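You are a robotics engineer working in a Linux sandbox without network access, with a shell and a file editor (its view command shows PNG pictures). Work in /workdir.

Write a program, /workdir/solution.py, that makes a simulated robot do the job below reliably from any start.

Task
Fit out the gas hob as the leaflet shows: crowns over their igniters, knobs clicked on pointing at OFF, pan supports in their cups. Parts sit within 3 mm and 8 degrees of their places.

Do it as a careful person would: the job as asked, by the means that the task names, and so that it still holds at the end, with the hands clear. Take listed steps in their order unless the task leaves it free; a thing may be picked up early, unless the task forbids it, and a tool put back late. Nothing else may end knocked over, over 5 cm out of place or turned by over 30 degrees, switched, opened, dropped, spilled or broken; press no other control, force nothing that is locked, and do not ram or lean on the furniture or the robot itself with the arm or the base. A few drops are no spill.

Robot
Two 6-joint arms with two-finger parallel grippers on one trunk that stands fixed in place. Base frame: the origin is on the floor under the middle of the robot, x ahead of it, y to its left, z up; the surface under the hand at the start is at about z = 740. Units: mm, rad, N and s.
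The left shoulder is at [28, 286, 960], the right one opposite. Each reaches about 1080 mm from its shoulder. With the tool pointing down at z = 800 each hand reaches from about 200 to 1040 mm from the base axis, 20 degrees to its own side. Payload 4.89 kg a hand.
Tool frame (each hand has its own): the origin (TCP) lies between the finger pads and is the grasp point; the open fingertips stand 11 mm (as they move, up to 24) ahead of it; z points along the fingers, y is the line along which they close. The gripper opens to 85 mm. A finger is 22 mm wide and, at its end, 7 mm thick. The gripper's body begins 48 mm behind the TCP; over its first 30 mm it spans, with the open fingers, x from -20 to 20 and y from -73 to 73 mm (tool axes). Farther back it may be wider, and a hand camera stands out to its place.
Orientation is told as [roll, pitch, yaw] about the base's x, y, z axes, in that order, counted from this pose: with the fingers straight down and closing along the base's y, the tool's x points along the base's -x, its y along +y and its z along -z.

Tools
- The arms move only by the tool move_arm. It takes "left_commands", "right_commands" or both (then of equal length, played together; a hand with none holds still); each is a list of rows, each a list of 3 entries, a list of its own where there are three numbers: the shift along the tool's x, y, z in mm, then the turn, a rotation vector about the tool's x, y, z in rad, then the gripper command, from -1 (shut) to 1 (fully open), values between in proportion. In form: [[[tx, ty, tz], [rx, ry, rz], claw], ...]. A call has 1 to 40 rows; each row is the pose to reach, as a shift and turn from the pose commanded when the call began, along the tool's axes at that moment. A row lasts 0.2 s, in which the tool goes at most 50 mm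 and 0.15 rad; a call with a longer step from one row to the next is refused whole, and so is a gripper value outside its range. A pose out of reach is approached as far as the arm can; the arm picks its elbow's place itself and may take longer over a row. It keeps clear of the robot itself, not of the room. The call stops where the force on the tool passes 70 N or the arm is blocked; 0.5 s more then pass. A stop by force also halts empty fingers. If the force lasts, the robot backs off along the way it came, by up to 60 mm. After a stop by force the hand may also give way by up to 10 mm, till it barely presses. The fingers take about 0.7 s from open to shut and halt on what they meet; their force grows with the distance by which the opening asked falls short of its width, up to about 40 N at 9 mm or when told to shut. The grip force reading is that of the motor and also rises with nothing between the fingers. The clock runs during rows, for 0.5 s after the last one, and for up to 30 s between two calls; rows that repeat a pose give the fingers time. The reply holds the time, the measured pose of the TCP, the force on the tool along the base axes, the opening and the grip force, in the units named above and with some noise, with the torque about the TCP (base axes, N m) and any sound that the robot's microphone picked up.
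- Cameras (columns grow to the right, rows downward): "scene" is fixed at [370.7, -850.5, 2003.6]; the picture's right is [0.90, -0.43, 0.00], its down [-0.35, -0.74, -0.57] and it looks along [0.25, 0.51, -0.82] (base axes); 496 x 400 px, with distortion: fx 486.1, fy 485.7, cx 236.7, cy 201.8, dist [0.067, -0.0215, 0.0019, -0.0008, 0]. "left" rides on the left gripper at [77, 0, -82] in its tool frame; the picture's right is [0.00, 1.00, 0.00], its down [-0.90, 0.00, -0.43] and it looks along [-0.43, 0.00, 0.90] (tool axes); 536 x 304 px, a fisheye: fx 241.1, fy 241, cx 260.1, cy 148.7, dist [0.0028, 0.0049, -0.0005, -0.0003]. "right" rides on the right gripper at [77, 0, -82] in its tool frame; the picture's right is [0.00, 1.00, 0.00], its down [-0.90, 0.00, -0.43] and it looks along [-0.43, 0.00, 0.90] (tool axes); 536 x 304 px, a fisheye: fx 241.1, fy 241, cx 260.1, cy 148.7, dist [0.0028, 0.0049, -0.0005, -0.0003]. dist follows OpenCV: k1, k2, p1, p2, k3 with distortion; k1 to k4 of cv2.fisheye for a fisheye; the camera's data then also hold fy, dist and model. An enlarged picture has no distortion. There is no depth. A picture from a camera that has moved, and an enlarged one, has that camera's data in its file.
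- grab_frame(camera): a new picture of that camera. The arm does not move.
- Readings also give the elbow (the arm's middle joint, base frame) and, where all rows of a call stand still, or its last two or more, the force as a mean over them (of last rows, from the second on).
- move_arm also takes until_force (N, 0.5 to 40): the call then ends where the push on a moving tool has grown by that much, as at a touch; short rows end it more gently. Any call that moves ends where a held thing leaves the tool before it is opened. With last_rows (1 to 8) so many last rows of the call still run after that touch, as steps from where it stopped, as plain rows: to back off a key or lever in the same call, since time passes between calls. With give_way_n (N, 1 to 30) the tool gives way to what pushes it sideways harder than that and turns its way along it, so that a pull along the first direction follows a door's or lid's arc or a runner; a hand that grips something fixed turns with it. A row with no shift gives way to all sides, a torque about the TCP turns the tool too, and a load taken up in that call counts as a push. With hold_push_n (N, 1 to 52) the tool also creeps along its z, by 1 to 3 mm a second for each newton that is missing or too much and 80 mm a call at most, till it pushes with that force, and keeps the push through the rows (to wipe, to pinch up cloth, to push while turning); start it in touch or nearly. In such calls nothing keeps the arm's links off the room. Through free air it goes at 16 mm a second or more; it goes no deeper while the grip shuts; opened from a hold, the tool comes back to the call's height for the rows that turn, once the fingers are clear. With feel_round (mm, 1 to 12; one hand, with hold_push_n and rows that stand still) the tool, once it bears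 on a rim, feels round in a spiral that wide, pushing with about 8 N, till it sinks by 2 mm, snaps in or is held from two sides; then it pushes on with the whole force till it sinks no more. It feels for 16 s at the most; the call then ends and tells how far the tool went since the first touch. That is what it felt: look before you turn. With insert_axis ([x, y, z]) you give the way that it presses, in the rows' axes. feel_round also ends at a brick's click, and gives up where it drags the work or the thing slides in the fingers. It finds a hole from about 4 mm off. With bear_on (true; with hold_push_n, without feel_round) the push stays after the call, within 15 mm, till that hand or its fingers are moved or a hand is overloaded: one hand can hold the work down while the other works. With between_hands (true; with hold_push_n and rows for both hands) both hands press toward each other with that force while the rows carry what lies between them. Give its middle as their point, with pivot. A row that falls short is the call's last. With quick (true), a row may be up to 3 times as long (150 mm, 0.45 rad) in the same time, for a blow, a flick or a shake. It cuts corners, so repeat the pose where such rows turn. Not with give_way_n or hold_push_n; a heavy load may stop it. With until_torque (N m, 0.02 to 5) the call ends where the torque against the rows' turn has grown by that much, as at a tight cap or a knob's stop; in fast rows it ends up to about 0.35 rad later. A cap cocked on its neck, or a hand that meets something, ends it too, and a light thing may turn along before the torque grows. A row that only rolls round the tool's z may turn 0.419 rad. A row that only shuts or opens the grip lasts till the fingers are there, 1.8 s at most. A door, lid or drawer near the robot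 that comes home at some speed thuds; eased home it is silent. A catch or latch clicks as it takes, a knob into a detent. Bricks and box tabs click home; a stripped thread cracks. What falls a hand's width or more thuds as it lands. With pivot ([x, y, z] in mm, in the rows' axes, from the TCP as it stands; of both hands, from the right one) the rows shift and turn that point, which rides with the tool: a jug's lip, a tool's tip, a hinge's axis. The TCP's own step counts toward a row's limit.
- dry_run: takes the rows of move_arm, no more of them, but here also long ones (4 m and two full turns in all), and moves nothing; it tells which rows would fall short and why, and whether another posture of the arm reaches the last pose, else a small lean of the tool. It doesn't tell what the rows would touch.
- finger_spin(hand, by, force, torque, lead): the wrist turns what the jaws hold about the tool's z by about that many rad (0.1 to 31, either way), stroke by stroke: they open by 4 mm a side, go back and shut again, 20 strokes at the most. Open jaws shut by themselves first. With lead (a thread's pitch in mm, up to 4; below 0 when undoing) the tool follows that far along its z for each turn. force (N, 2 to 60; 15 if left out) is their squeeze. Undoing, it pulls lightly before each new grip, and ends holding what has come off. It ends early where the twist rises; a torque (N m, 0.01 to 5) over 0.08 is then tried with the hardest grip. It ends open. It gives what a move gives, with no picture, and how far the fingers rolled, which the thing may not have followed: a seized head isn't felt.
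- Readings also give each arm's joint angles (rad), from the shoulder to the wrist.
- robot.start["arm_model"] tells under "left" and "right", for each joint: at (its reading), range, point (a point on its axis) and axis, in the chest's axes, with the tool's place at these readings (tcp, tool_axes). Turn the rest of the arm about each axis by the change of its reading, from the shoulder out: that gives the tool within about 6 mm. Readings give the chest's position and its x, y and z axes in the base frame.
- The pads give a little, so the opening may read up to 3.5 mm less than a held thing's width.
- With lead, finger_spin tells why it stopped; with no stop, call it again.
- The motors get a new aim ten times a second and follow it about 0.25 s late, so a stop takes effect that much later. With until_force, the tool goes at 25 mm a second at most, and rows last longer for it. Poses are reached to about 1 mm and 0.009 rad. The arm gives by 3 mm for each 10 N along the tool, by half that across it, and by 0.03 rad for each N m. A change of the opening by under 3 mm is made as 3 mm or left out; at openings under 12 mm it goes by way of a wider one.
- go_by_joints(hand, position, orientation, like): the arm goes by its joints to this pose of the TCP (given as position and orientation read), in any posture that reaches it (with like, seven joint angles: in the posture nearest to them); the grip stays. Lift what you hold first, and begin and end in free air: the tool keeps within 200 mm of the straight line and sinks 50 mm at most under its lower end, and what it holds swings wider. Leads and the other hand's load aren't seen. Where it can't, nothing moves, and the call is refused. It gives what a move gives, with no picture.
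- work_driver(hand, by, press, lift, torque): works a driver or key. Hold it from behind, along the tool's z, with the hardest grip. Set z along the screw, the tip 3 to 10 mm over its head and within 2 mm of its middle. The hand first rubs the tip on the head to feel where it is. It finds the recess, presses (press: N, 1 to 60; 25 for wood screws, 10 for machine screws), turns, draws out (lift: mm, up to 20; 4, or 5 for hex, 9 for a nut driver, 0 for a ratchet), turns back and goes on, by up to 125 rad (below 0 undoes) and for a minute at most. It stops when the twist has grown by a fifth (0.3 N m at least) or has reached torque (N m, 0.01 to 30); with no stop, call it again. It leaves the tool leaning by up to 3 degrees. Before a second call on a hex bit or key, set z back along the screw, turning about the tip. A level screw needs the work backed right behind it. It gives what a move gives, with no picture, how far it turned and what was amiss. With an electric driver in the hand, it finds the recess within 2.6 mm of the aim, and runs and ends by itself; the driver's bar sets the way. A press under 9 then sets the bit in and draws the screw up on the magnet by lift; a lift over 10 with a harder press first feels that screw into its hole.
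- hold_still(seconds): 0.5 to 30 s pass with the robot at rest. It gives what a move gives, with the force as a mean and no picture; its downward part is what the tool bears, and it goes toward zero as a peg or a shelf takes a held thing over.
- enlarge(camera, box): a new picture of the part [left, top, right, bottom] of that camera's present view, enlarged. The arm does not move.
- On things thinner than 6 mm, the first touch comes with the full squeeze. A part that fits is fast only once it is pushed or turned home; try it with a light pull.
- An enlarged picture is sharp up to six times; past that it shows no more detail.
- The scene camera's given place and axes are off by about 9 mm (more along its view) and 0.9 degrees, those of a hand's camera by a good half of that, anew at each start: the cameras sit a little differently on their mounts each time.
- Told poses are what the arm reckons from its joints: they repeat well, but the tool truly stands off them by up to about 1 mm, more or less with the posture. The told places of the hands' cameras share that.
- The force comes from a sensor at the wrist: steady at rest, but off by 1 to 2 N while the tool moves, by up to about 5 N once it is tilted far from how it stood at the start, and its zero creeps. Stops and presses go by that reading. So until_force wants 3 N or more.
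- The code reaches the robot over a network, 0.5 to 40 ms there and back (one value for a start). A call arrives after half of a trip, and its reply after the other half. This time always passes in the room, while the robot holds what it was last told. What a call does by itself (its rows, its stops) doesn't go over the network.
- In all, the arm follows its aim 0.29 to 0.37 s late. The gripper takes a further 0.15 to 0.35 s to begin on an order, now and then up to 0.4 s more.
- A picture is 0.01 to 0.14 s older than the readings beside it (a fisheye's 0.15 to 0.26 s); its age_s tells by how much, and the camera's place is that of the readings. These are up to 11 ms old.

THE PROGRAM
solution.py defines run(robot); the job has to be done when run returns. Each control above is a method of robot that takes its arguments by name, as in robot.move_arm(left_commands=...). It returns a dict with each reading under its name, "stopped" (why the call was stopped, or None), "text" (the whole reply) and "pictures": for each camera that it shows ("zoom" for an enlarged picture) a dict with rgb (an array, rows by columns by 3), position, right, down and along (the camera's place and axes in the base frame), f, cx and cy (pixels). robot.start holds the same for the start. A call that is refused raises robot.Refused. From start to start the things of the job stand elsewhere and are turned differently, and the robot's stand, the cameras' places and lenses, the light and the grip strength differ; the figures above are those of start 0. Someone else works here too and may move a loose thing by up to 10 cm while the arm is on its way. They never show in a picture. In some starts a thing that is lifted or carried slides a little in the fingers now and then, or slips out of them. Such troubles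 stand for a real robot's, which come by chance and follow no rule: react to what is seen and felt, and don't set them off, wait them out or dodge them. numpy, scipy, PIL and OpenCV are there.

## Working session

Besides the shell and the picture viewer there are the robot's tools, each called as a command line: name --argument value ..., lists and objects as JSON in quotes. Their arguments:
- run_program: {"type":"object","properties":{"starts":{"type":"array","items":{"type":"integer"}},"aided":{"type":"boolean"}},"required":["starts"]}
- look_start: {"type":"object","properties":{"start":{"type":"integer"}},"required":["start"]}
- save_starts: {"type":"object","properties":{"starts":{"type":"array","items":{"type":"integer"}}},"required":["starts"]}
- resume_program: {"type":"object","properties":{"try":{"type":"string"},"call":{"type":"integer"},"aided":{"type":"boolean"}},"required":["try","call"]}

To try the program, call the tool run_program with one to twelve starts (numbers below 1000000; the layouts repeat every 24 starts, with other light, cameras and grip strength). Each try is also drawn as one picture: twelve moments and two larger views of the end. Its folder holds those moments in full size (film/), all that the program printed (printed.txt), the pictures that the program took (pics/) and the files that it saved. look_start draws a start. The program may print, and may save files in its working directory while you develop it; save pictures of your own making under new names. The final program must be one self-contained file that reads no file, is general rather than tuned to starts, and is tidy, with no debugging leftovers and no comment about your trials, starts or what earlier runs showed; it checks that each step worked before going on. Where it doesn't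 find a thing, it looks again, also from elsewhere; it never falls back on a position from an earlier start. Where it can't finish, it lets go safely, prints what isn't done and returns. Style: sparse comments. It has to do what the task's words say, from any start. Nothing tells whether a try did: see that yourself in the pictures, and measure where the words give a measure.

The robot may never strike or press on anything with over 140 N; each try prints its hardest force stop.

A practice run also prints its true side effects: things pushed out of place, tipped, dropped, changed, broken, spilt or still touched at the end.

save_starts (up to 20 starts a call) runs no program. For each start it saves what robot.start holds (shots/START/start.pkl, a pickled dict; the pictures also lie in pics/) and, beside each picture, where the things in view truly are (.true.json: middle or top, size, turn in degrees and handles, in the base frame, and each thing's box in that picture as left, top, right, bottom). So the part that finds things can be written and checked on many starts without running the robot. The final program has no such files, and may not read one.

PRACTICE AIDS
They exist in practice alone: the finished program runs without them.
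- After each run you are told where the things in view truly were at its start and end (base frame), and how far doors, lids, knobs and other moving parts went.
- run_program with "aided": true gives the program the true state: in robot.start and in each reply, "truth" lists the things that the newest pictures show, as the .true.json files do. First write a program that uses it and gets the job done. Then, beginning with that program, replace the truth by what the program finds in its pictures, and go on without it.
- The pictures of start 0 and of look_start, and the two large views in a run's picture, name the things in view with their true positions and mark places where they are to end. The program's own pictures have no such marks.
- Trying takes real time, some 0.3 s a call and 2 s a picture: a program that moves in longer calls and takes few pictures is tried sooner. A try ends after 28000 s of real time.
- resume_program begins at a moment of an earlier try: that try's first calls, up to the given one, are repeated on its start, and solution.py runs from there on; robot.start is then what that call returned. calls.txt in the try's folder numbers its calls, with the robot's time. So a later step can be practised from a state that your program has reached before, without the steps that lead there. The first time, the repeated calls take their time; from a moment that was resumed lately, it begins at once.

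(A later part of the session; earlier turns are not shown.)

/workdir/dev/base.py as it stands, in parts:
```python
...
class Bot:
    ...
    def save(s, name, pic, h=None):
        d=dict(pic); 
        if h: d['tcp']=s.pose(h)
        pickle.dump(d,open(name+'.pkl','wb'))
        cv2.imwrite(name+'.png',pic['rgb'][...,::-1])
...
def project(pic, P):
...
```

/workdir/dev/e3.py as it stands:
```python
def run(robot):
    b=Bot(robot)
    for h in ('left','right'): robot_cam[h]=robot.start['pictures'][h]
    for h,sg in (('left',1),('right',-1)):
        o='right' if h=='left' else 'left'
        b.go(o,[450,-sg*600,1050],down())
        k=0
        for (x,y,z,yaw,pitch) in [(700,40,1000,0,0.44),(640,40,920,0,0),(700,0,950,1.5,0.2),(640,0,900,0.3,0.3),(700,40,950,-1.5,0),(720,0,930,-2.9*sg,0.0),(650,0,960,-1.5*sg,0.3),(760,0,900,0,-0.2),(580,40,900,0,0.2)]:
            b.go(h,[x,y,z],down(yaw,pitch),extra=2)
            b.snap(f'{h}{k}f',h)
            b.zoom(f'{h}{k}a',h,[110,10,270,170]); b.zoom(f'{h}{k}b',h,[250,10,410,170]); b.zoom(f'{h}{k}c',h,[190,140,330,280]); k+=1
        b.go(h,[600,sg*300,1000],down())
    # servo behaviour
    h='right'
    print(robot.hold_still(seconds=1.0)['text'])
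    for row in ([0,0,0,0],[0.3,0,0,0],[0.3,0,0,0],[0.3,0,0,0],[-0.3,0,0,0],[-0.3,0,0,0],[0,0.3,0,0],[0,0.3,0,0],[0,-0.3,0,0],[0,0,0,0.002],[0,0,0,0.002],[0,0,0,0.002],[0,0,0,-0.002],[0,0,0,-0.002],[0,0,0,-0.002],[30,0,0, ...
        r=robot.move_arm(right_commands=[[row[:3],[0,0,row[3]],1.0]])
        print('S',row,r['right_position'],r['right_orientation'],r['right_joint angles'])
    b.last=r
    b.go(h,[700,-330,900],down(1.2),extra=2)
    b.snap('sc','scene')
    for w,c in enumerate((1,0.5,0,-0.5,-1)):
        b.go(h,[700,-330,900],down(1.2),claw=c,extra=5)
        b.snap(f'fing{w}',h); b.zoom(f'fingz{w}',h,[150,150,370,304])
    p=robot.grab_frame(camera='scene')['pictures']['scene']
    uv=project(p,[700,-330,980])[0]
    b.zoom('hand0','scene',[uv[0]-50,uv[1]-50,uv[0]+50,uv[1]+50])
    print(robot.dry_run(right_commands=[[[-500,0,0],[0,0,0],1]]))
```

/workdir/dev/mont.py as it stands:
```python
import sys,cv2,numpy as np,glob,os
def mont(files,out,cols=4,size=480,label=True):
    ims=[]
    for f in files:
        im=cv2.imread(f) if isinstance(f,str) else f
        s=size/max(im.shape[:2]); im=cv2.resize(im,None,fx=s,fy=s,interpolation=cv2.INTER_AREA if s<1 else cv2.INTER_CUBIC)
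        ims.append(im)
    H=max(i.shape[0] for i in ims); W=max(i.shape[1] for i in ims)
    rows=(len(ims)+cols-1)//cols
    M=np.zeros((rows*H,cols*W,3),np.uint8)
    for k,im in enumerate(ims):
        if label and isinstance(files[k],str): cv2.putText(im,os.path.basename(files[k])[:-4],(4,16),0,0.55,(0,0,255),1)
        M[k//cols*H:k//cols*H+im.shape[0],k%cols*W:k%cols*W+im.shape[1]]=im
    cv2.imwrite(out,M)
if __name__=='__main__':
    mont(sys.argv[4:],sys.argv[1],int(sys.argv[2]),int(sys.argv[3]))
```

View /workdir/v/a.png

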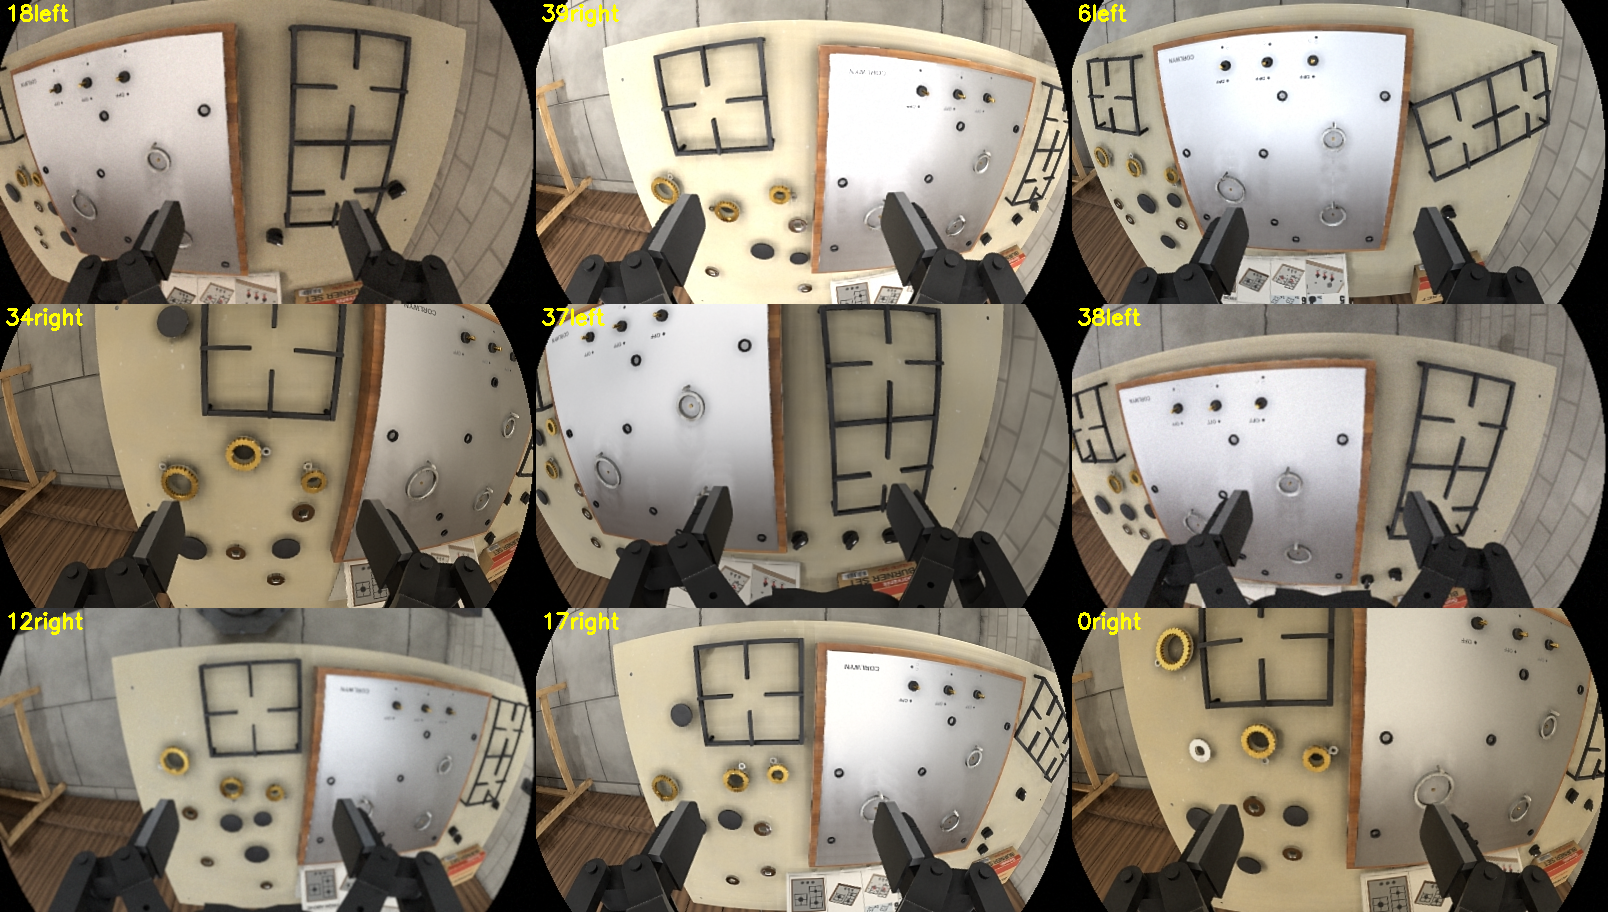

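```bash
cd /workdir; cat > dev/rough.py <<'EOF'
import sys,pickle,glob,numpy as np,cv2
sys.path.insert(0,'dev')
from base import *
def ortho(pic,x0,x1,y0,y1,z,res):
    X,Y=np.meshgrid(np.arange(x0,x1,res),np.arange(y0,y1,res),indexing='ij')
    uv=project(pic,np.c_[X.ravel(),Y.ravel(),np.full(X.size,z)]).astype(np.float32)
    return cv2.remap(pic['rgb'],uv[:,0].reshape(X.shape),uv[:,1].reshape(X.shape),cv2.INTER_LINEAR)
if __name__=='__main__':
    D='runs/006_start0/'
    L=lambda n: pickle.load(open(D+n+'.pkl','rb'))
    for z in (770,773,776,779,782):
        a=[ortho(L(n),480,640,-60,140,z,0.5).astype(float).mean(2) for n in ('left0a','left1f','left3f','left8f','left6f')]
        hp=[x-cv2.GaussianBlur(x,(0,0),8) for x in a]
        print(z,[round(np.corrcoef(hp[1][110:150].ravel(),h[110:150].ravel())[0,1],2) for h in hp])
    im=ortho(L('left0f'),440,1000,-260,300,776,0.5)
    for x in range(450,1000,50): cv2.putText(im,str(x),(0,int((x-440)*2)),0,0.5,(255,0,0)); cv2.line(im,(0,(x-440)*2),(1200,(x-440)*2),(0,0,255))
    for y in range(-250,300,50): cv2.putText(im,str(y),(int((y+260)*2),12),0,0.5,(255,0,0)); cv2.line(im,((y+260)*2,0),((y+260)*2,1200),(0,0,255))
    cv2.imwrite('v/a.png',im[...,::-1])
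EOF
python3 dev/rough.py
```

```text
770 [np.float64(0.21), np.float64(1.0), np.float64(0.2), np.float64(0.38), np.float64(0.13)]
773 [np.float64(0.32), np.float64(1.0), np.float64(0.3), np.float64(0.49), np.float64(0.15)]
776 [np.float64(0.41), np.float64(1.0), np.float64(0.42), np.float64(0.59), np.float64(0.16)]
779 [np.float64(0.49), np.float64(1.0), np.float64(0.54), np.float64(0.68), np.float64(0.17)]
782 [np.float64(0.49), np.float64(1.0), np.float64(0.61), np.float64(0.75), np.float64(0.17)]
```

View /workdir/v/a.png

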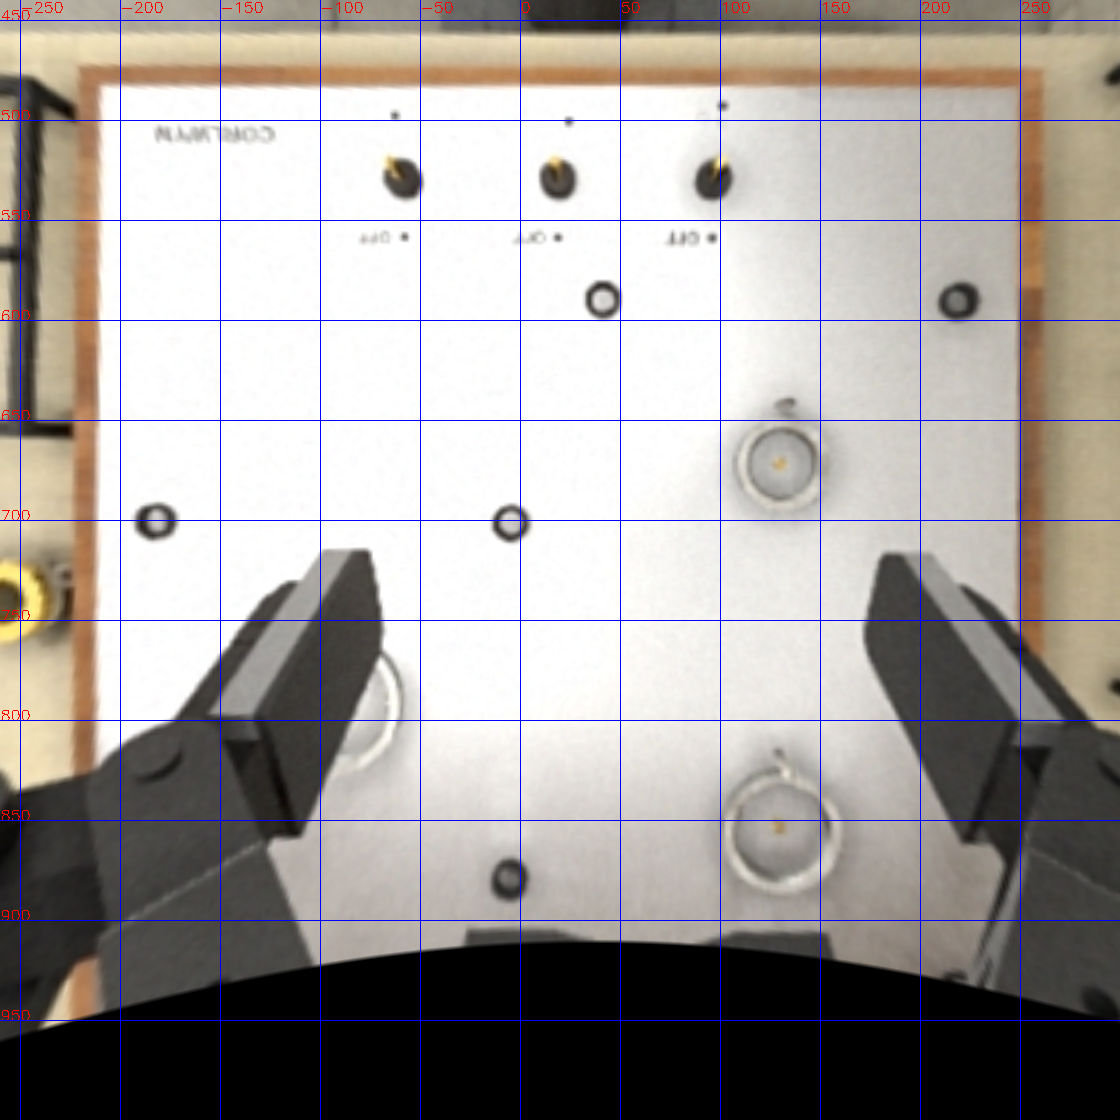

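```bash
cd /workdir; cat > dev/core0.py <<'EOF'
import numpy as np, cv2, pickle
from scipy.spatial.transform import Rotation
from scipy.optimize import least_squares
def frame(p=(0,0,0), turn=(0,0,0)):
    T=np.eye(4); T[:3,:3]=Rotation.from_rotvec(turn).as_matrix(); T[:3,3]=p; return T
def apply(T,P): return np.asarray(P,float)@T[:3,:3].T+T[:3,3]
inv=np.linalg.inv
MOUNT=np.array([[0,-0.9032,-0.4293,77],[1,0,0,0],[0,-0.4293,0.9032,-82],[0,0,0,1.]])
class Shape:
    def __init__(s): s.tubes=[]; s.boxes=[]; s.P=[]; s.D=[]; s.pins=[]
    def circle(s,x,y,z,r,n=40):
        a=(np.arange(n)+0.5)*2*np.pi/n
        s.P.append(np.c_[x+r*np.cos(a),y+r*np.sin(a),np.full(n,z)]); s.D.append(np.c_[-np.sin(a),np.cos(a),np.zeros(n)])
    def line(s,p,q,n=20):
        p,q=np.array(p,float),np.array(q,float); t=(np.arange(n)[:,None]+0.5)/n
        s.P.append(p+t*(q-p)); s.D.append(np.tile((q-p)/np.linalg.norm(q-p),(n,1)))
    def tube(s,x,y,ri,ro,z0,z1): s.tubes.append((x,y,ri,ro,z0,z1))
    def box(s,lo,hi): s.boxes.append((*lo,*hi))
    def pin(s,x,y,r,z0,z1,n=8): s.pins.append((x,y,r,z0,z1,n))
    def edges(s,eye):
        P,D=list(s.P),list(s.D)
        for x,y,r,z0,z1,n in s.pins:
            d=eye[:2]-(x,y); L=np.hypot(*d); a=np.arctan2(d[1],d[0]); b=np.arccos(min(1,r/L))
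            for c in (a-b,a+b):
                P.append(np.c_[np.full(n,x+r*np.cos(c)),np.full(n,y+r*np.sin(c)),np.linspace(z0,z1,n)]); D.append(np.tile([0,0,1.],(n,1)))
        return np.vstack(P),np.vstack(D)
    def hides(s,P,eye,slack=0.25):
        d=eye-P; L=np.linalg.norm(d,axis=1); d=d/L[:,None]; d[np.abs(d)<1e-9]=1e-9
        out=np.zeros(len(P),bool)
        for b in s.boxes:
            t0=(np.array(b[:3])+slack-P)/d; t1=(np.array(b[3:])-slack-P)/d
            out|=np.minimum(np.maximum(t0,t1).min(1),L)>np.maximum(np.minimum(t0,t1).max(1),0)
        for x,y,ri,ro,z0,z1 in s.tubes:
            q=P[:,:2]-(x,y); A=(d[:,:2]**2).sum(1); mid=-(q*d[:,:2]).sum(1)/A; m2=((q+mid[:,None]*d[:,:2])**2).sum(1)
            t0,t1=(z0+slack/3-P[:,2])/d[:,2],(z1-slack/3-P[:,2])/d[:,2]
            lo,hi=np.maximum(np.minimum(t0,t1),0),np.minimum(np.maximum(t0,t1),L)
            def span(r):
                h=np.sqrt(np.maximum(r*r-m2,0)/A); return np.maximum(np.minimum(hi,mid+h)-np.maximum(lo,mid-h),0)
            out|=span(ro-slack)-(span(ri+slack) if ri>0 else 0)>1e-6
        return out
def tip(w):
    return 11+57.15*(np.sqrt(1-(w/114.3-0.095)**2)-0.761)
def gripper(w):
    s=Shape(); t=tip(w)
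    for g in (1,-1):
        for x,y0,y1,z0,z1 in ((13,w/2-1.5,w/2+9,t-40,t+2),(13,w/2,w/2+17,t-60,t-4),(21,min(w/2,20)-3,w/2+38,-70,t-34)):
            s.box((-x,min(g*y0,g*y1),z0),(x,max(g*y0,g*y1),z1))
    s.box((-24,-75,-100),(24,75,-46))
    return s
class View:
    def __init__(s,pic,w=85):
        s.pic=pic; s.told=np.eye(4); s.told[:3,:3]=np.c_[pic['right'],pic['down'],pic['along']]; s.told[:3,3]=pic['position']
        u,_,v=np.linalg.svd(s.told[:3,:3]); s.told[:3,:3]=u@v
        s.rgb=pic['rgb']; s.w=w; s.k=1.0
        g=cv2.GaussianBlur(np.sqrt(s.rgb.astype(np.float32)+4),(0,0),1.0)
        s.gx=cv2.Sobel(g,cv2.CV_32F,1,0)/8; s.gy=cv2.Sobel(g,cv2.CV_32F,0,1)/8
    def proj(s,Q):
        p=s.pic; x,y,z=Q.T
        if p.get('model')=='fisheye':
            r=np.hypot(x,y)+1e-9; th=np.arctan2(r,z); k=p['dist']; d=s.k*th*(1+k[0]*th**2+k[1]*th**4+k[2]*th**6+k[3]*th**8)/r
            return np.c_[p['cx']+p['f']*d*x,p['cy']+p['fy']*d*y]
        z=np.maximum(z,1)
        return np.c_[p['cx']+s.k*p['f']*x/z,p['cy']+s.k*p['f']*y/z]
    def seen(s,shape,M,others=()):
        eye=inv(M)[:3,3]; P,D=shape.edges(eye); Q=apply(M,P); uv=s.proj(Q); H,W=s.rgb.shape[:2]
        ok=(uv[:,0]>6)&(uv[:,0]<W-7)&(uv[:,1]>6)&(uv[:,1]<H-7)&(Q[:,2]>10)
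        ok&=~shape.hides(P,eye)
        if s.w is not None: ok&=~gripper(s.w).hides(apply(MOUNT,Q),MOUNT[:3,3])
        t=s.proj(apply(M,P+0.2*D))-uv; L=np.linalg.norm(t,axis=1)+1e-9
        ok&=L>0.3*0.2*s.pic['f']/np.linalg.norm(Q,axis=1)
        return ok,uv,np.c_[-t[:,1],t[:,0]]/L[:,None]
    def find(s,uv,n,reach):
        k=np.arange(-np.ceil(reach)-1,np.ceil(reach)+1.1,0.5)
        X=(uv[:,:1]+k*n[:,:1]).astype(np.float32); Y=(uv[:,1:]+k*n[:,1:]).astype(np.float32)
        gx=cv2.remap(s.gx,X,Y,cv2.INTER_CUBIC); gy=cv2.remap(s.gy,X,Y,cv2.INTER_CUBIC)
        a=np.linalg.norm(gx*n[:,0,None,None]+gy*n[:,1,None,None],axis=2); b=np.linalg.norm(gx*n[:,1,None,None]-gy*n[:,0,None,None],axis=2)
        peak=(a[:,1:-1]>=a[:,:-2])&(a[:,1:-1]>a[:,2:])&(a[:,1:-1]>1.5*b[:,1:-1])
        sc=peak*a[:,1:-1]*np.exp(-(k[1:-1]/reach)**2)
        i=sc.argmax(1)+1; j=np.arange(len(i)); l,c,r=a[j,i-1],a[j,i],a[j,i+1]
        off=k[i]+0.25*(l-r)/np.minimum(l-2*c+r,-1e-6)
        return uv+np.clip(off,-reach-1,reach+1)[:,None]*n, np.where(sc.max(1)>0,c,0)
def bundle(views,build,place,x0,sig,reaches,names=None,verbose=True,loss=0.5):
    """build(x)->Shape, place(x,i)->object-in-camera"""
    x=np.array(x0,float); x0=np.array(x0,float); sig=np.array(sig,float)
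    for reach in reaches:
        sh=build(x); obs=[]
        for i,v in enumerate(views):
            M=place(x,i); ok,uv,n=v.seen(sh,M)
            if ok.sum()<5: continue
            px=np.clip(reach*v.pic['f']/np.median(np.linalg.norm(apply(M,sh.edges(inv(M)[:3,3])[0][ok]),axis=1)),1.5,40)
            t,c=v.find(uv[ok],n[ok],px); g=c>0.12
            obs.append((i,np.flatnonzero(ok)[g],t[g],n[ok][g],np.sqrt(np.minimum(c[g]/0.6,1))))
        def res(x):
            sh=build(x); r=[]
            for i,idx,t,n,w in obs:
                M=place(x,i); P=sh.edges(inv(M)[:3,3])[0][idx]
                r.append(((views[i].proj(apply(M,P))-t)*n).sum(1)*w)
            return np.concatenate(r)
        for it in range(3):
            r=res(x); h=np.minimum(sig*0.01,0.01); J=np.stack([(res(x+np.eye(len(x))[k]*h[k])-r)/h[k] for k in range(len(x))],1) if it==0 else J
            W=1/(1+(r/max(loss,1.5*np.median(abs(r))))**2)
            A=J.T@(J*W[:,None])+np.diag(1/sig**2); x=x-np.linalg.solve(A,J.T@(W*r)+(x-x0)/sig**2)
        r=res(x)
        if verbose: print('reach',reach,'n',len(r),'med',np.median(abs(r)).round(3),'p90',np.percentile(abs(r),90).round(2))
    if names: print(' '.join(f'{n}={v:.4g}' if abs(v)<1 else f'{n}={v:.2f}' for n,v in zip(names,x)))
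    return x
def draw(v,shape,M,scale=1,im=None,col=(255,0,255)):
    ok,uv,n=v.seen(shape,M)
    if im is None: im=cv2.resize(v.rgb[...,::-1],None,fx=scale,fy=scale,interpolation=cv2.INTER_CUBIC)
    for u in uv[ok]: cv2.circle(im,tuple(np.round(((u+0.5)*scale-0.5)*16).astype(int)),14,col,-1,cv2.LINE_AA,4)
    return im
def load(f): return pickle.load(open(f,'rb'))
EOF
cat > dev/meas_hob.py <<'EOF'
import sys,glob; sys.path.insert(0,'dev')
from core0 import *
from mont import mont
D='runs/006_start0/'
names=[f'{h}{k}{c}' for h in ('left','right') for k in range(9) for c in 'abc']
views=[View(load(D+n+'.pkl')) for n in names]; hand=[n[0]=='r' for n in names]
G=dict(cupR=8.7,cupH=6,cupI=5.3,bossR=8.9,bossH=7,dotR=2.1,hx=225,hy=227,spx=-177,spy=0,pitch=75,offx=-148,
  Lx=80,Ly=-110,hs=87.3,Gx=50,Gy=110,gl=167,gs=87.3)
keys=list(G)
def build(x):
    g=dict(zip(keys,x[20:])); s=Shape()
    cups=[(g['Lx']+a*g['hs'],g['Ly']+b*g['hs']) for a in (-1,1) for b in (-1,1)]+[(g['Gx']+a*g['gl'],g['Gy']+b*g['gs']) for a in (-1,1) for b in (-1,1)]
    for c in cups:
        s.tube(*c,g['cupI'],g['cupR'],0,g['cupH']); s.circle(*c,g['cupH'],g['cupR'],32); s.circle(*c,0,g['cupR'],32)
    for k in (-1,0,1):
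        y=g['spy']+k*g['pitch']
        s.tube(g['spx'],y,0,g['bossR'],0,g['bossH']); s.tube(g['spx'],y,0,3.6,0,30); s.circle(g['spx'],y,g['bossH'],g['bossR'],32); s.circle(g['spx'],y,0,g['bossR'],32)
        s.circle(g['offx'],y,0,g['dotR'],12)
    for a in (-1,1):
        s.line((a*g['hx'],-200,0),(a*g['hx'],200,0),40); s.line((-200,a*g['hy'],0),(200,a*g['hy'],0),40)
    return s
def place(x,i):
    h=hand[i]; m=x[6+6*h:12+6*h]; views[i].k=1+x[18+h]
    return inv(views[i].told@frame(m[:3],m[3:]))@frame(x[:3],x[3:6])
x0=[708,19,782,0,0,0]+[0]*14+list(G.values())
nm='x y z a b c lx ly lz la lb lc rx ry rz ra rb rc kl kr'.split()+keys
sig=[10,10,10,1e-3,1e-3,.1]+([4]*3+[.01]*3)*2+[1e-5]*2+[1e-4]*len(G)
x=bundle(views,build,place,x0,sig,[10,8,6,4],nm)
sig=[10,10,10,1e-2,1e-2,.1]+([4]*3+[.01]*3)*2+[1e-2]*2+[5]*len(G)
x=bundle(views,build,place,x,sig,[5,4,3,2,1.5,1,1],nm)
np.save('dev/xhob.npy',x)
sh=build(x)
mont([draw(views[i],sh,place(x,i),1) for i in (0,4,8,10,27+3,27+7)],'v/a.png',3,536)
EOF
time python3 dev/meas_hob.py
```

```text
reach 10 n 4566 med 3.744 p90 12.02
reach 8 n 5542 med 2.315 p90 7.26
reach 6 n 5585 med 1.956 p90 5.99
reach 4 n 5542 med 1.865 p90 5.25
x=713.49 y=14.61 z=778.63 a=-0.004535 b=0.004614 c=-0.002143 lx=-3.28 ly=4.16 lz=0.4441 la=0.004085 lb=-0.005565 lc=-0.0009593 rx=1.38 ry=-2.70 rz=10.23 ra=-0.00582 rb=-0.004041 rc=0.008923 kl=1.042e-06 kr=1.711e-06 cupR=8.70 cupH=6.00 cupI=5.30 bossR=8.90 bossH=7.00 dotR=2.10 hx=225.00 hy=227.00 spx=-177.00 spy=1.097e-06 pitch=75.00 offx=-148.00 Lx=80.00 Ly=-110.00 hs=87.30 Gx=50.00 Gy=110.00 gl=167.00 gs=87.30
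reach 5 n 5545 med 0.809 p90 4.72
reach 4 n 5779 med 0.683 p90 3.07
reach 3 n 5808 med 0.642 p90 2.75
reach 2 n 5796 med 0.577 p90 2.27
reach 1.5 n 5776 med 0.548 p90 2.05
reach 1 n 5758 med 0.535 p90 1.86
reach 1 n 5754 med 0.533 p90 1.86
x=714.25 y=14.62 z=782.67 a=-0.000305 b=-0.0008345 c=-0.000459 lx=-4.53 ly=5.55 lz=2.42 la=0.005758 lb=-0.002311 lc=-0.003779 rx=0.2655 ry=-0.8945 rz=10.72 ra=-0.003028 rb=-0.001005 rc=0.004499 kl=-0.00146 kr=0.003183 cupR=9.05 cupH=3.89 cupI=5.30 bossR=8.94 bossH=6.18 dotR=2.21 hx=222.32 hy=223.86 spx=-175.35 spy=-0.1654 pitch=75.04 offx=-148.36 Lx=76.87 Ly=-108.32 hs=86.12 Gx=49.34 Gy=108.16 gl=166.61 gs=86.24
real	0m5.322s
user	0m6.087s
sys	0m0.592s
```

View /workdir/v/a.png

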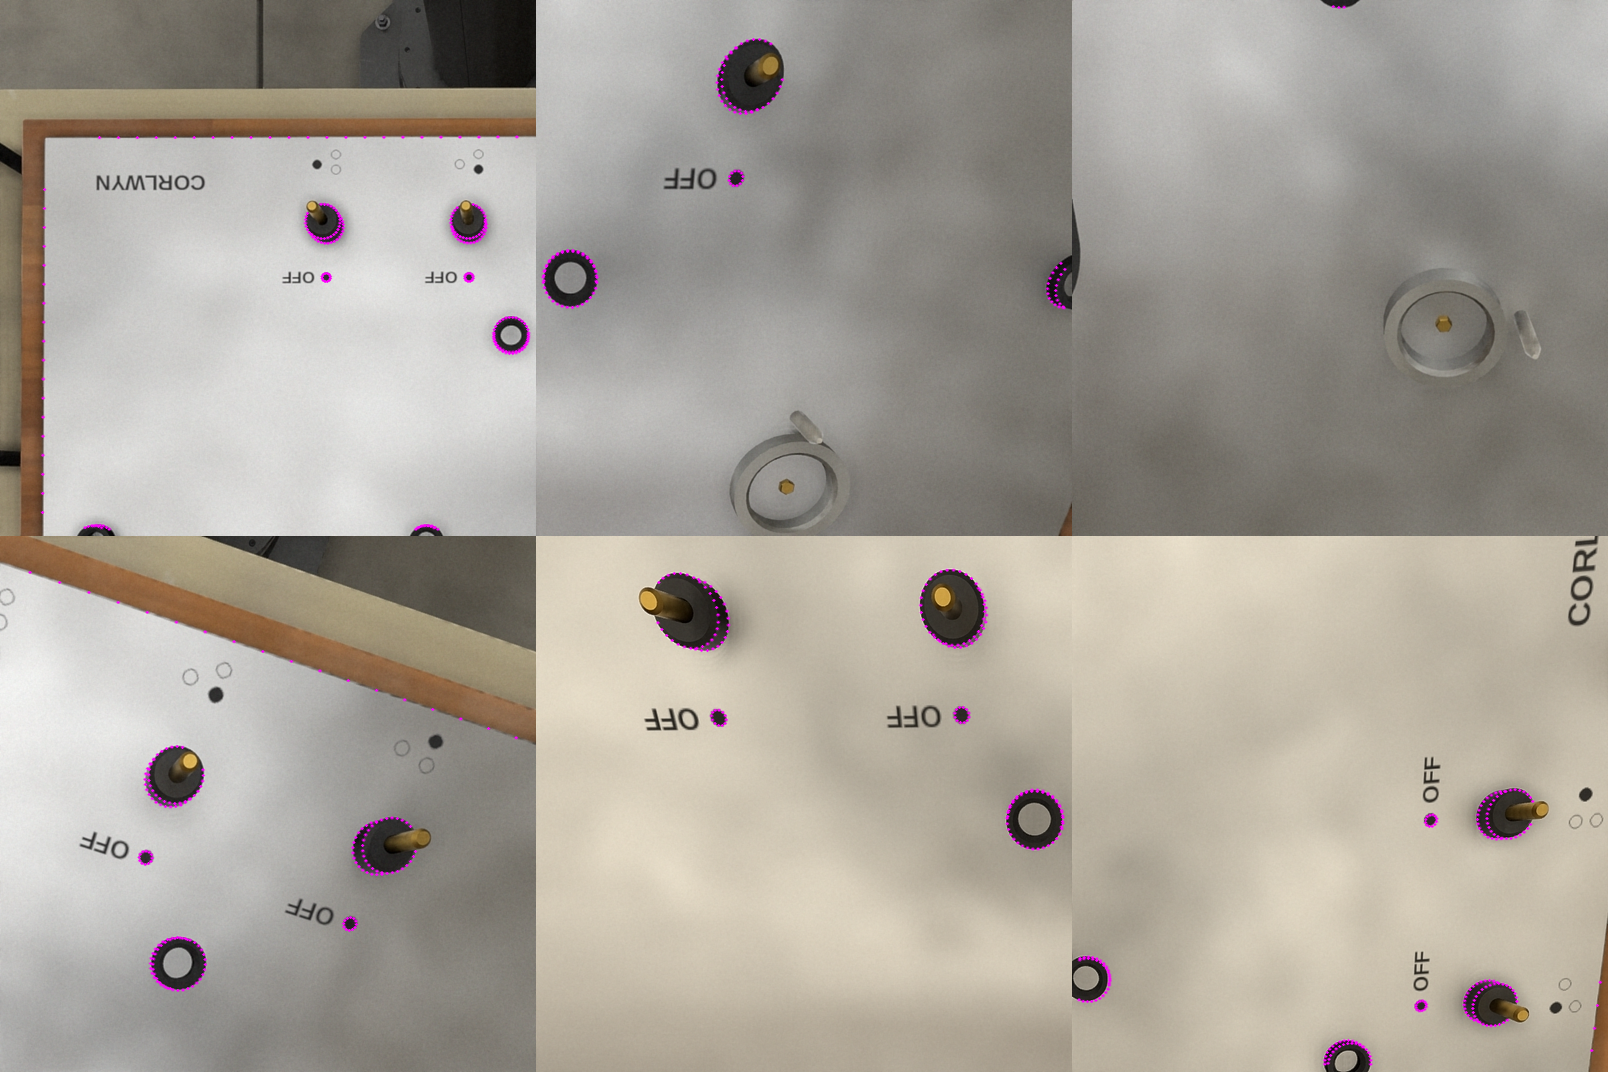

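```bash
cd /workdir; python3 - <<'EOF'
s=open('dev/core0.py').read()
s=s.replace("def __init__(s): s.tubes=[]; s.boxes=[]; s.P=[]; s.D=[]; s.pins=[]","def __init__(s,dark=False): s.tubes=[]; s.boxes=[]; s.P=[]; s.D=[]; s.pins=[]; s.dark=dark")
s=s.replace("""        return ok,uv,np.c_[-t[:,1],t[:,0]]/L[:,None]
""","""        n=np.c_[-t[:,1],t[:,0]]/L[:,None]; s.pol=np.zeros(len(P))
        if shape.dark:
            d=P-eye; d/=np.linalg.norm(d,axis=1)[:,None]; m=np.cross(d,D); m/=np.linalg.norm(m,axis=1)[:,None]+1e-9
            a,b=[shape.hides(eye+(P+g*0.4*m-eye)*1.5,eye,0) for g in (1,-1)]
            ok&=a!=b; s.pol=np.where(a,-1.0,1.0)*np.sign(((s.proj(apply(M,P+m))-uv)*n).sum(1))
        return ok,uv,n
""")
s=s.replace("def find(s,uv,n,reach):","def find(s,uv,n,reach,pol):")
s=s.replace("        peak=(a[:,1:-1]>=","        a=a*((gx*n[:,0,None,None]+gy*n[:,1,None,None]).sum(2)*pol[:,None]>=0)\n        peak=(a[:,1:-1]>=")
s=s.replace("v.find(uv[ok],n[ok],px)","v.find(uv[ok],n[ok],px,v.pol[ok])")
open('dev/core0.py','w').write(s)
s=open('dev/meas_hob.py').read()
s=s.replace("s=Shape()","s=Shape(True)").replace("s.circle(g['offx'],y,0,g['dotR'],12)","s.circle(g['offx'],y,0,g['dotR'],12); s.tube(g['offx'],y,0,g['dotR'],-.05,0.0)")
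s=s.replace("s.circle(*c,0,g['cupR'],32)","s.circle(*c,0,g['cupR'],32); s.circle(*c,0,g['cupI'],24); s.circle(*c,g['cupH']-g['ch'],g['cupI'],24)").replace("s.tube(*c,g['cupI'],g['cupR'],0,g['cupH'])","s.tube(*c,g['cupI'],g['cupR'],0,g['cupH']-g['ch']); s.tube(*c,g['cupI']+1.5,g['cupR'],0,g['cupH'])")
s=s.replace("G=dict(","G=dict(ch=1.5,").replace("hx=225,hy=227,spx=-177","hx=222.3,hy=223.8,spx=-175.3").replace("Lx=80,Ly=-110,hs=87.3,Gx=50,Gy=110,gl=167,gs=87.3","Lx=76.9,Ly=-108.3,hs=86.1,Gx=49.3,Gy=108.2,gl=166.6,gs=86.2").replace("[708,19,782","[714,14.6,782.6")
s=s.replace("    for a in (-1,1):\n        s.line","    for a in ():\n        s.line").replace("sig=[10,10,10,1e-2","x0[:20]=x[:20];sig=[1e-3,1e-3,10,1e-2")
open('dev/meas_hob.py','w').write(s)
EOF
cat >> dev/meas_hob.py <<'EOF'
# per-pose residual shifts
for p in range(18):
    vs=views[3*p:3*p+3]; Ms=[place(x,3*p+j) for j in range(3)]
    try:
        y=bundle(vs,lambda y:sh,lambda y,j:Ms[j]@frame(y[:3],(0,0,y[3])),[0,0,0,0],[1,1,1,.003],[2,1,1],verbose=False)
        print(names[3*p],y.round(3))
    except Exception as e: print(names[3*p],e)
EOF
time python3 dev/meas_hob.py
```

```text
reach 10 n 4370 med 1.504 p90 10.98
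reach 8 n 5568 med 0.666 p90 1.97
reach 6 n 5594 med 0.644 p90 1.99
reach 4 n 5594 med 0.635 p90 1.97
x=714.21 y=14.58 z=781.86 a=-0.0008771 b=0.001255 c=0.0002733 lx=-4.56 ly=5.67 lz=2.11 la=0.006083 lb=-0.002064 lc=-0.004045 rx=0.2016 ry=-0.8793 rz=11.67 ra=-0.002839 rb=-0.0008881 rc=0.004412 kl=-4.359e-07 kr=5.142e-07 ch=1.50 cupR=8.70 cupH=6.00 cupI=5.30 bossR=8.90 bossH=7.00 dotR=2.10 hx=222.30 hy=223.80 spx=-175.30 spy=-7.807e-07 pitch=75.00 offx=-148.00 Lx=76.90 Ly=-108.30 hs=86.10 Gx=49.30 Gy=108.20 gl=166.60 gs=86.20
reach 5 n 5593 med 0.485 p90 1.72
reach 4 n 5785 med 0.465 p90 1.78
reach 3 n 5835 med 0.448 p90 1.77
reach 2 n 5844 med 0.441 p90 1.77
reach 1.5 n 5843 med 0.435 p90 1.78
reach 1 n 5832 med 0.432 p90 1.77
reach 1 n 5829 med 0.429 p90 1.78
x=714.21 y=14.58 z=782.44 a=0.0002538 b=0.001046 c=-0.0007826 lx=-4.42 ly=5.45 lz=2.81 la=0.005592 lb=-0.002657 lc=-0.003523 rx=0.1993 ry=-1.09 rz=10.76 ra=-0.003031 rb=-0.0007275 rc=0.004852 kl=-0.003341 kr=0.004245 ch=1.77 cupR=8.93 cupH=4.62 cupI=5.34 bossR=8.93 bossH=6.06 dotR=2.20 hx=222.30 hy=223.80 spx=-175.37 spy=-0.1395 pitch=74.99 offx=-148.41 Lx=76.85 Ly=-108.32 hs=86.17 Gx=49.15 Gy=107.93 gl=166.53 gs=86.04
left0a [-0.209  0.126  0.062  0.   ]
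left1a [-0.005  0.149 -0.227  0.   ]
left2a [ 0.035  0.072 -0.051 -0.   ]
left3a [-0.199  0.305 -0.376  0.001]
left4a [-0.068 -0.177 -0.177  0.   ]
left5a [-0.511 -0.08   0.247  0.001]
left6a [-0.226 -0.066  0.151 -0.   ]
left7a [-0.063 -0.117 -0.28   0.   ]
left8a [ 0.046 -0.017  0.045 -0.   ]
right0a [ 0.096 -0.164  0.262 -0.001]
right1a [ 0.004 -0.093  0.074  0.   ]
right2a [ 0.762 -0.516  0.225 -0.   ]
right3a [ 0.222 -0.181  0.5    0.   ]
right4a [ 1.014  0.499  0.09  -0.   ]
right5a [1.638e+00 5.470e-01 4.530e-01 1.000e-03]
right6a [1.457e+00 5.620e-01 5.870e-01 1.000e-03]
right7a [-0.03   0.189  0.51  -0.   ]
right8a [-0.127  0.09   0.422 -0.001]
real	0m11.670s
user	0m12.770s
sys	0m0.328s
```

```bash
cd /workdir; cat > dev/meas_hob2.py <<'EOF'
import sys,glob; sys.path.insert(0,'dev')
from core0 import *
from mont import mont
D='runs/006_start0/'
names=[f'{h}{k}{c}' for h in ('left','right') for k in range(9) for c in 'abc']
views=[View(load(D+n+'.pkl')) for n in names]; hand=[n[0]=='r' for n in names]
G=dict(ch=1.6,cupR=8.9,cupH=4.7,cupI=5.3,bossR=8.9,bossH=6,dotR=2.2,spx=-175.37,spy=0,pitch=75,offx=-148.4,
  Lx=76.85,Ly=-108.3,hs=86.1,Gx=49.15,Gy=107.9,gl=166.5,gs=86.1)
keys=list(G); N=20+len(G)
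from functools import lru_cache
def build(x): return _b(tuple(x[20:N]))
@lru_cache(50)
def _b(x):
    g=dict(zip(keys,x)); s=Shape(True)
    cups=[(g['Lx']+a*g['hs'],g['Ly']+b*g['hs']) for a in (-1,1) for b in (-1,1)]+[(g['Gx']+a*g['gl'],g['Gy']+b*g['gs']) for a in (-1,1) for b in (-1,1)]
    for c in cups:
        s.tube(*c,g['cupI'],g['cupR'],0,g['cupH']-g['ch']); s.tube(*c,g['cupI']+1.5,g['cupR'],0,g['cupH']); s.circle(*c,g['cupH'],g['cupR'],32); s.circle(*c,0,g['cupR'],32); s.circle(*c,0,g['cupI'],24); s.circle(*c,g['cupH']-g['ch'],g['cupI'],24)
    for k in (-1,0,1):
        y=g['spy']+k*g['pitch']
        s.tube(g['spx'],y,0,g['bossR'],0,g['bossH']); s.tube(g['spx'],y,0,3.6,0,30); s.circle(g['spx'],y,g['bossH'],g['bossR'],32); s.circle(g['spx'],y,0,g['bossR'],32)
        s.circle(g['offx'],y,0,g['dotR'],12); s.tube(g['offx'],y,0,g['dotR'],-.05,0.0)
    return s
def place(x,i):
    h=hand[i]; m=x[6+6*h:12+6*h]; views[i].k=1+x[18+h]; e=x[N+3*(i//3):][:3]
    return inv(views[i].told@frame(m[:3],m[3:]))@frame(x[:3]+e,x[3:6])
if __name__=='__main__':
  x0=list(np.load('dev/xhob.npy')[:20])+list(G.values())+[0]*54; x0[18]=x0[19]=0
  nm='x y z a b c lx ly lz la lb lc rx ry rz ra rb rc kl kr'.split()+keys
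  sig=[10,10,10,1e-2,1e-2,.1]+([4]*3+[.01]*3)*2+[1e-2]*2+[5]*len(G)+[0.1]*54
  sig[20+keys.index('spx')]=1e-3; sig[20+keys.index('spy')]=1e-3
  x=bundle(views,build,place,x0,sig,[3,2,1.5,1,1],nm)
  print(x[N:].reshape(-1,3).round(2))
  np.save('dev/xhob2.npy',x)
EOF
time python3 dev/meas_hob2.py
```

```text
reach 3 n 5811 med 0.198 p90 0.62
reach 2 n 5846 med 0.186 p90 0.56
reach 1.5 n 5839 med 0.182 p90 0.55
reach 1 n 5838 med 0.183 p90 0.55
reach 1 n 5838 med 0.183 p90 0.55
x=714.47 y=14.45 z=782.45 a=-0.0002329 b=0.001512 c=-0.000631 lx=-4.27 ly=5.67 lz=2.56 la=0.005894 lb=-0.003056 lc=-0.003766 rx=0.5329 ry=-0.2732 rz=11.04 ra=-0.001261 rb=-0.00219 rc=0.004029 kl=-0.002929 kr=0.003828 ch=1.81 cupR=8.93 cupH=4.71 cupI=5.34 bossR=8.94 bossH=6.14 dotR=2.21 spx=-175.37 spy=-1.458e-08 pitch=75.03 offx=-148.42 Lx=76.90 Ly=-108.13 hs=86.16 Gx=49.39 Gy=108.07 gl=166.77 gs=86.03
[[-0.32  0.07  0.06]
 [-0.19  0.15 -0.09]
 [-0.23  0.14  0.04]
 [-0.33  0.22 -0.16]
 [-0.28 -0.24 -0.04]
 [-0.61 -0.15  0.34]
 [-0.4  -0.19  0.07]
 [-0.32 -0.08 -0.17]
 [-0.05  0.04  0.04]
 [ 0.06 -0.23 -0.01]
 [ 0.18 -0.14 -0.01]
 [ 0.52 -0.13 -0.02]
 [ 0.34 -0.02  0.1 ]
 [ 0.56  0.04 -0.06]
 [ 0.44  0.08 -0.23]
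 [ 0.3   0.15 -0.12]
 [ 0.19  0.13  0.18]
 [ 0.14  0.18  0.09]]
real	0m5.230s
user	0m5.665s
sys	0m0.301s
```

```bash
cd /workdir; cat > dev/meas2.py <<'EOF'
import sys,glob; sys.path.insert(0,'dev')
from core0 import *
from mont import mont
X=np.load('dev/xhob2.npy'); HOB=frame(X[:3],X[3:6])
def V(f,h,w=85):
    v=View(load(f+'.pkl'),w); h=int(h=='r'); m=X[6+6*h:12+6*h]; v.k=1+X[18+h]; v.T=v.told@frame(m[:3],m[3:]); return v
out=[]
def meas(title,views,G,fn,T0,psig,reaches=(2,1.5,1,.7,.5,.4),fixed=(),show=2,vs=0.05):
    keys=list(G); N=4+len(G)
    build=lambda x: fn(dict(zip(keys,x[4:N])))
    place=lambda x,i: inv(views[i].T)@T0@frame(x[:3]+x[N+3*i:][:3],(0,0,x[3]))
    x0=[0]*4+list(G.values())+[0]*3*len(views)
    print('==',title)
    x=bundle(views,build,place,x0,list(psig)+[1e-4]*len(G)+[vs]*3*len(views),[r*2.5 for r in reaches[:3]],verbose=False)
    x=bundle(views,build,place,x,list(psig)+[1e-4 if k in fixed else 2 for k in G]+[vs]*3*len(views),reaches,'dx dy dz yaw'.split()+keys,verbose=False)
    for i in range(show): out.append(draw(views[i],build(x),place(x,i)))
    return x
A='runs/005_start0/'; B='runs/006_start0/'
def seat(g):
    s=Shape(); cx,cy=g['cx'],g['cy']
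    s.tube(cx,cy,g['ri'],g['ro'],0,g['h']-g['c']); s.tube(cx,cy,g['rc'],g['ro'],0,g['h'])
    for z,r in ((0,'ro'),(g['h'],'ro'),(g['h'],'rc'),(g['h']-g['c'],'ri'),(0,'ri')): s.circle(cx,cy,z,g[r],60)
    px,py=g['px'],g['py']
    s.tube(px,py,0,g['pr'],0,g['ph']); s.pin(px,py,g['pr'],1,g['ph']-1,16); s.circle(px,py,g['pt'],g['tr'],12); s.circle(px,py,0,g['pr'],12)
    return s
if __name__=='__main__':
  for nm,c,ri,ro in (('S',(-45,108),15.3,21.5),('M',(134,108),21,27.3),('L',(77,-108),27,33.3)):
    views=[V(A+f'seat{nm}{k}','l') for k in (0,1)]
    meas('seat'+nm,views,dict(cx=c[0],cy=c[1],ri=ri,ro=ro,rc=ri+1.5,h=8,c=1.5,px=c[0]-ro-6.5,py=c[1],pr=2.7,ph=20,pt=25,tr=1),seat,HOB,[4,4,1e-3,1e-5],reaches=(3,2,1.5,1,.7,.5,.4))
  mont(out,'v/a.png',3,536)
EOF
time python3 dev/meas2.py
```

```text
== seatS
dx=6.77 dy=-0.02148 dz=-7.082e-06 yaw=1.245e-07 cx=-44.71 cy=107.99 ri=15.86 ro=21.90 rc=17.36 h=8.00 c=1.46 px=-73.24 py=107.98 pr=2.71 ph=20.00 pt=23.06 tr=0.9904
== seatM
dx=1.97 dy=-0.6286 dz=-1.167e-05 yaw=1.101e-07 cx=134.34 cy=108.03 ri=21.85 ro=27.76 rc=21.82 h=7.04 c=0.04262 px=99.93 py=107.89 pr=2.68 ph=20.00 pt=23.45 tr=1.02
== seatL
dx=-1.32 dy=0.1082 dz=0.0001791 yaw=-1.622e-07 cx=77.32 cy=-107.99 ri=27.86 ro=33.79 rc=29.29 h=8.17 c=1.51 px=36.96 py=-108.08 pr=2.70 ph=20.00 pt=23.12 tr=1.02
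real	0m0.960s
user	0m1.089s
sys	0m0.064s
```

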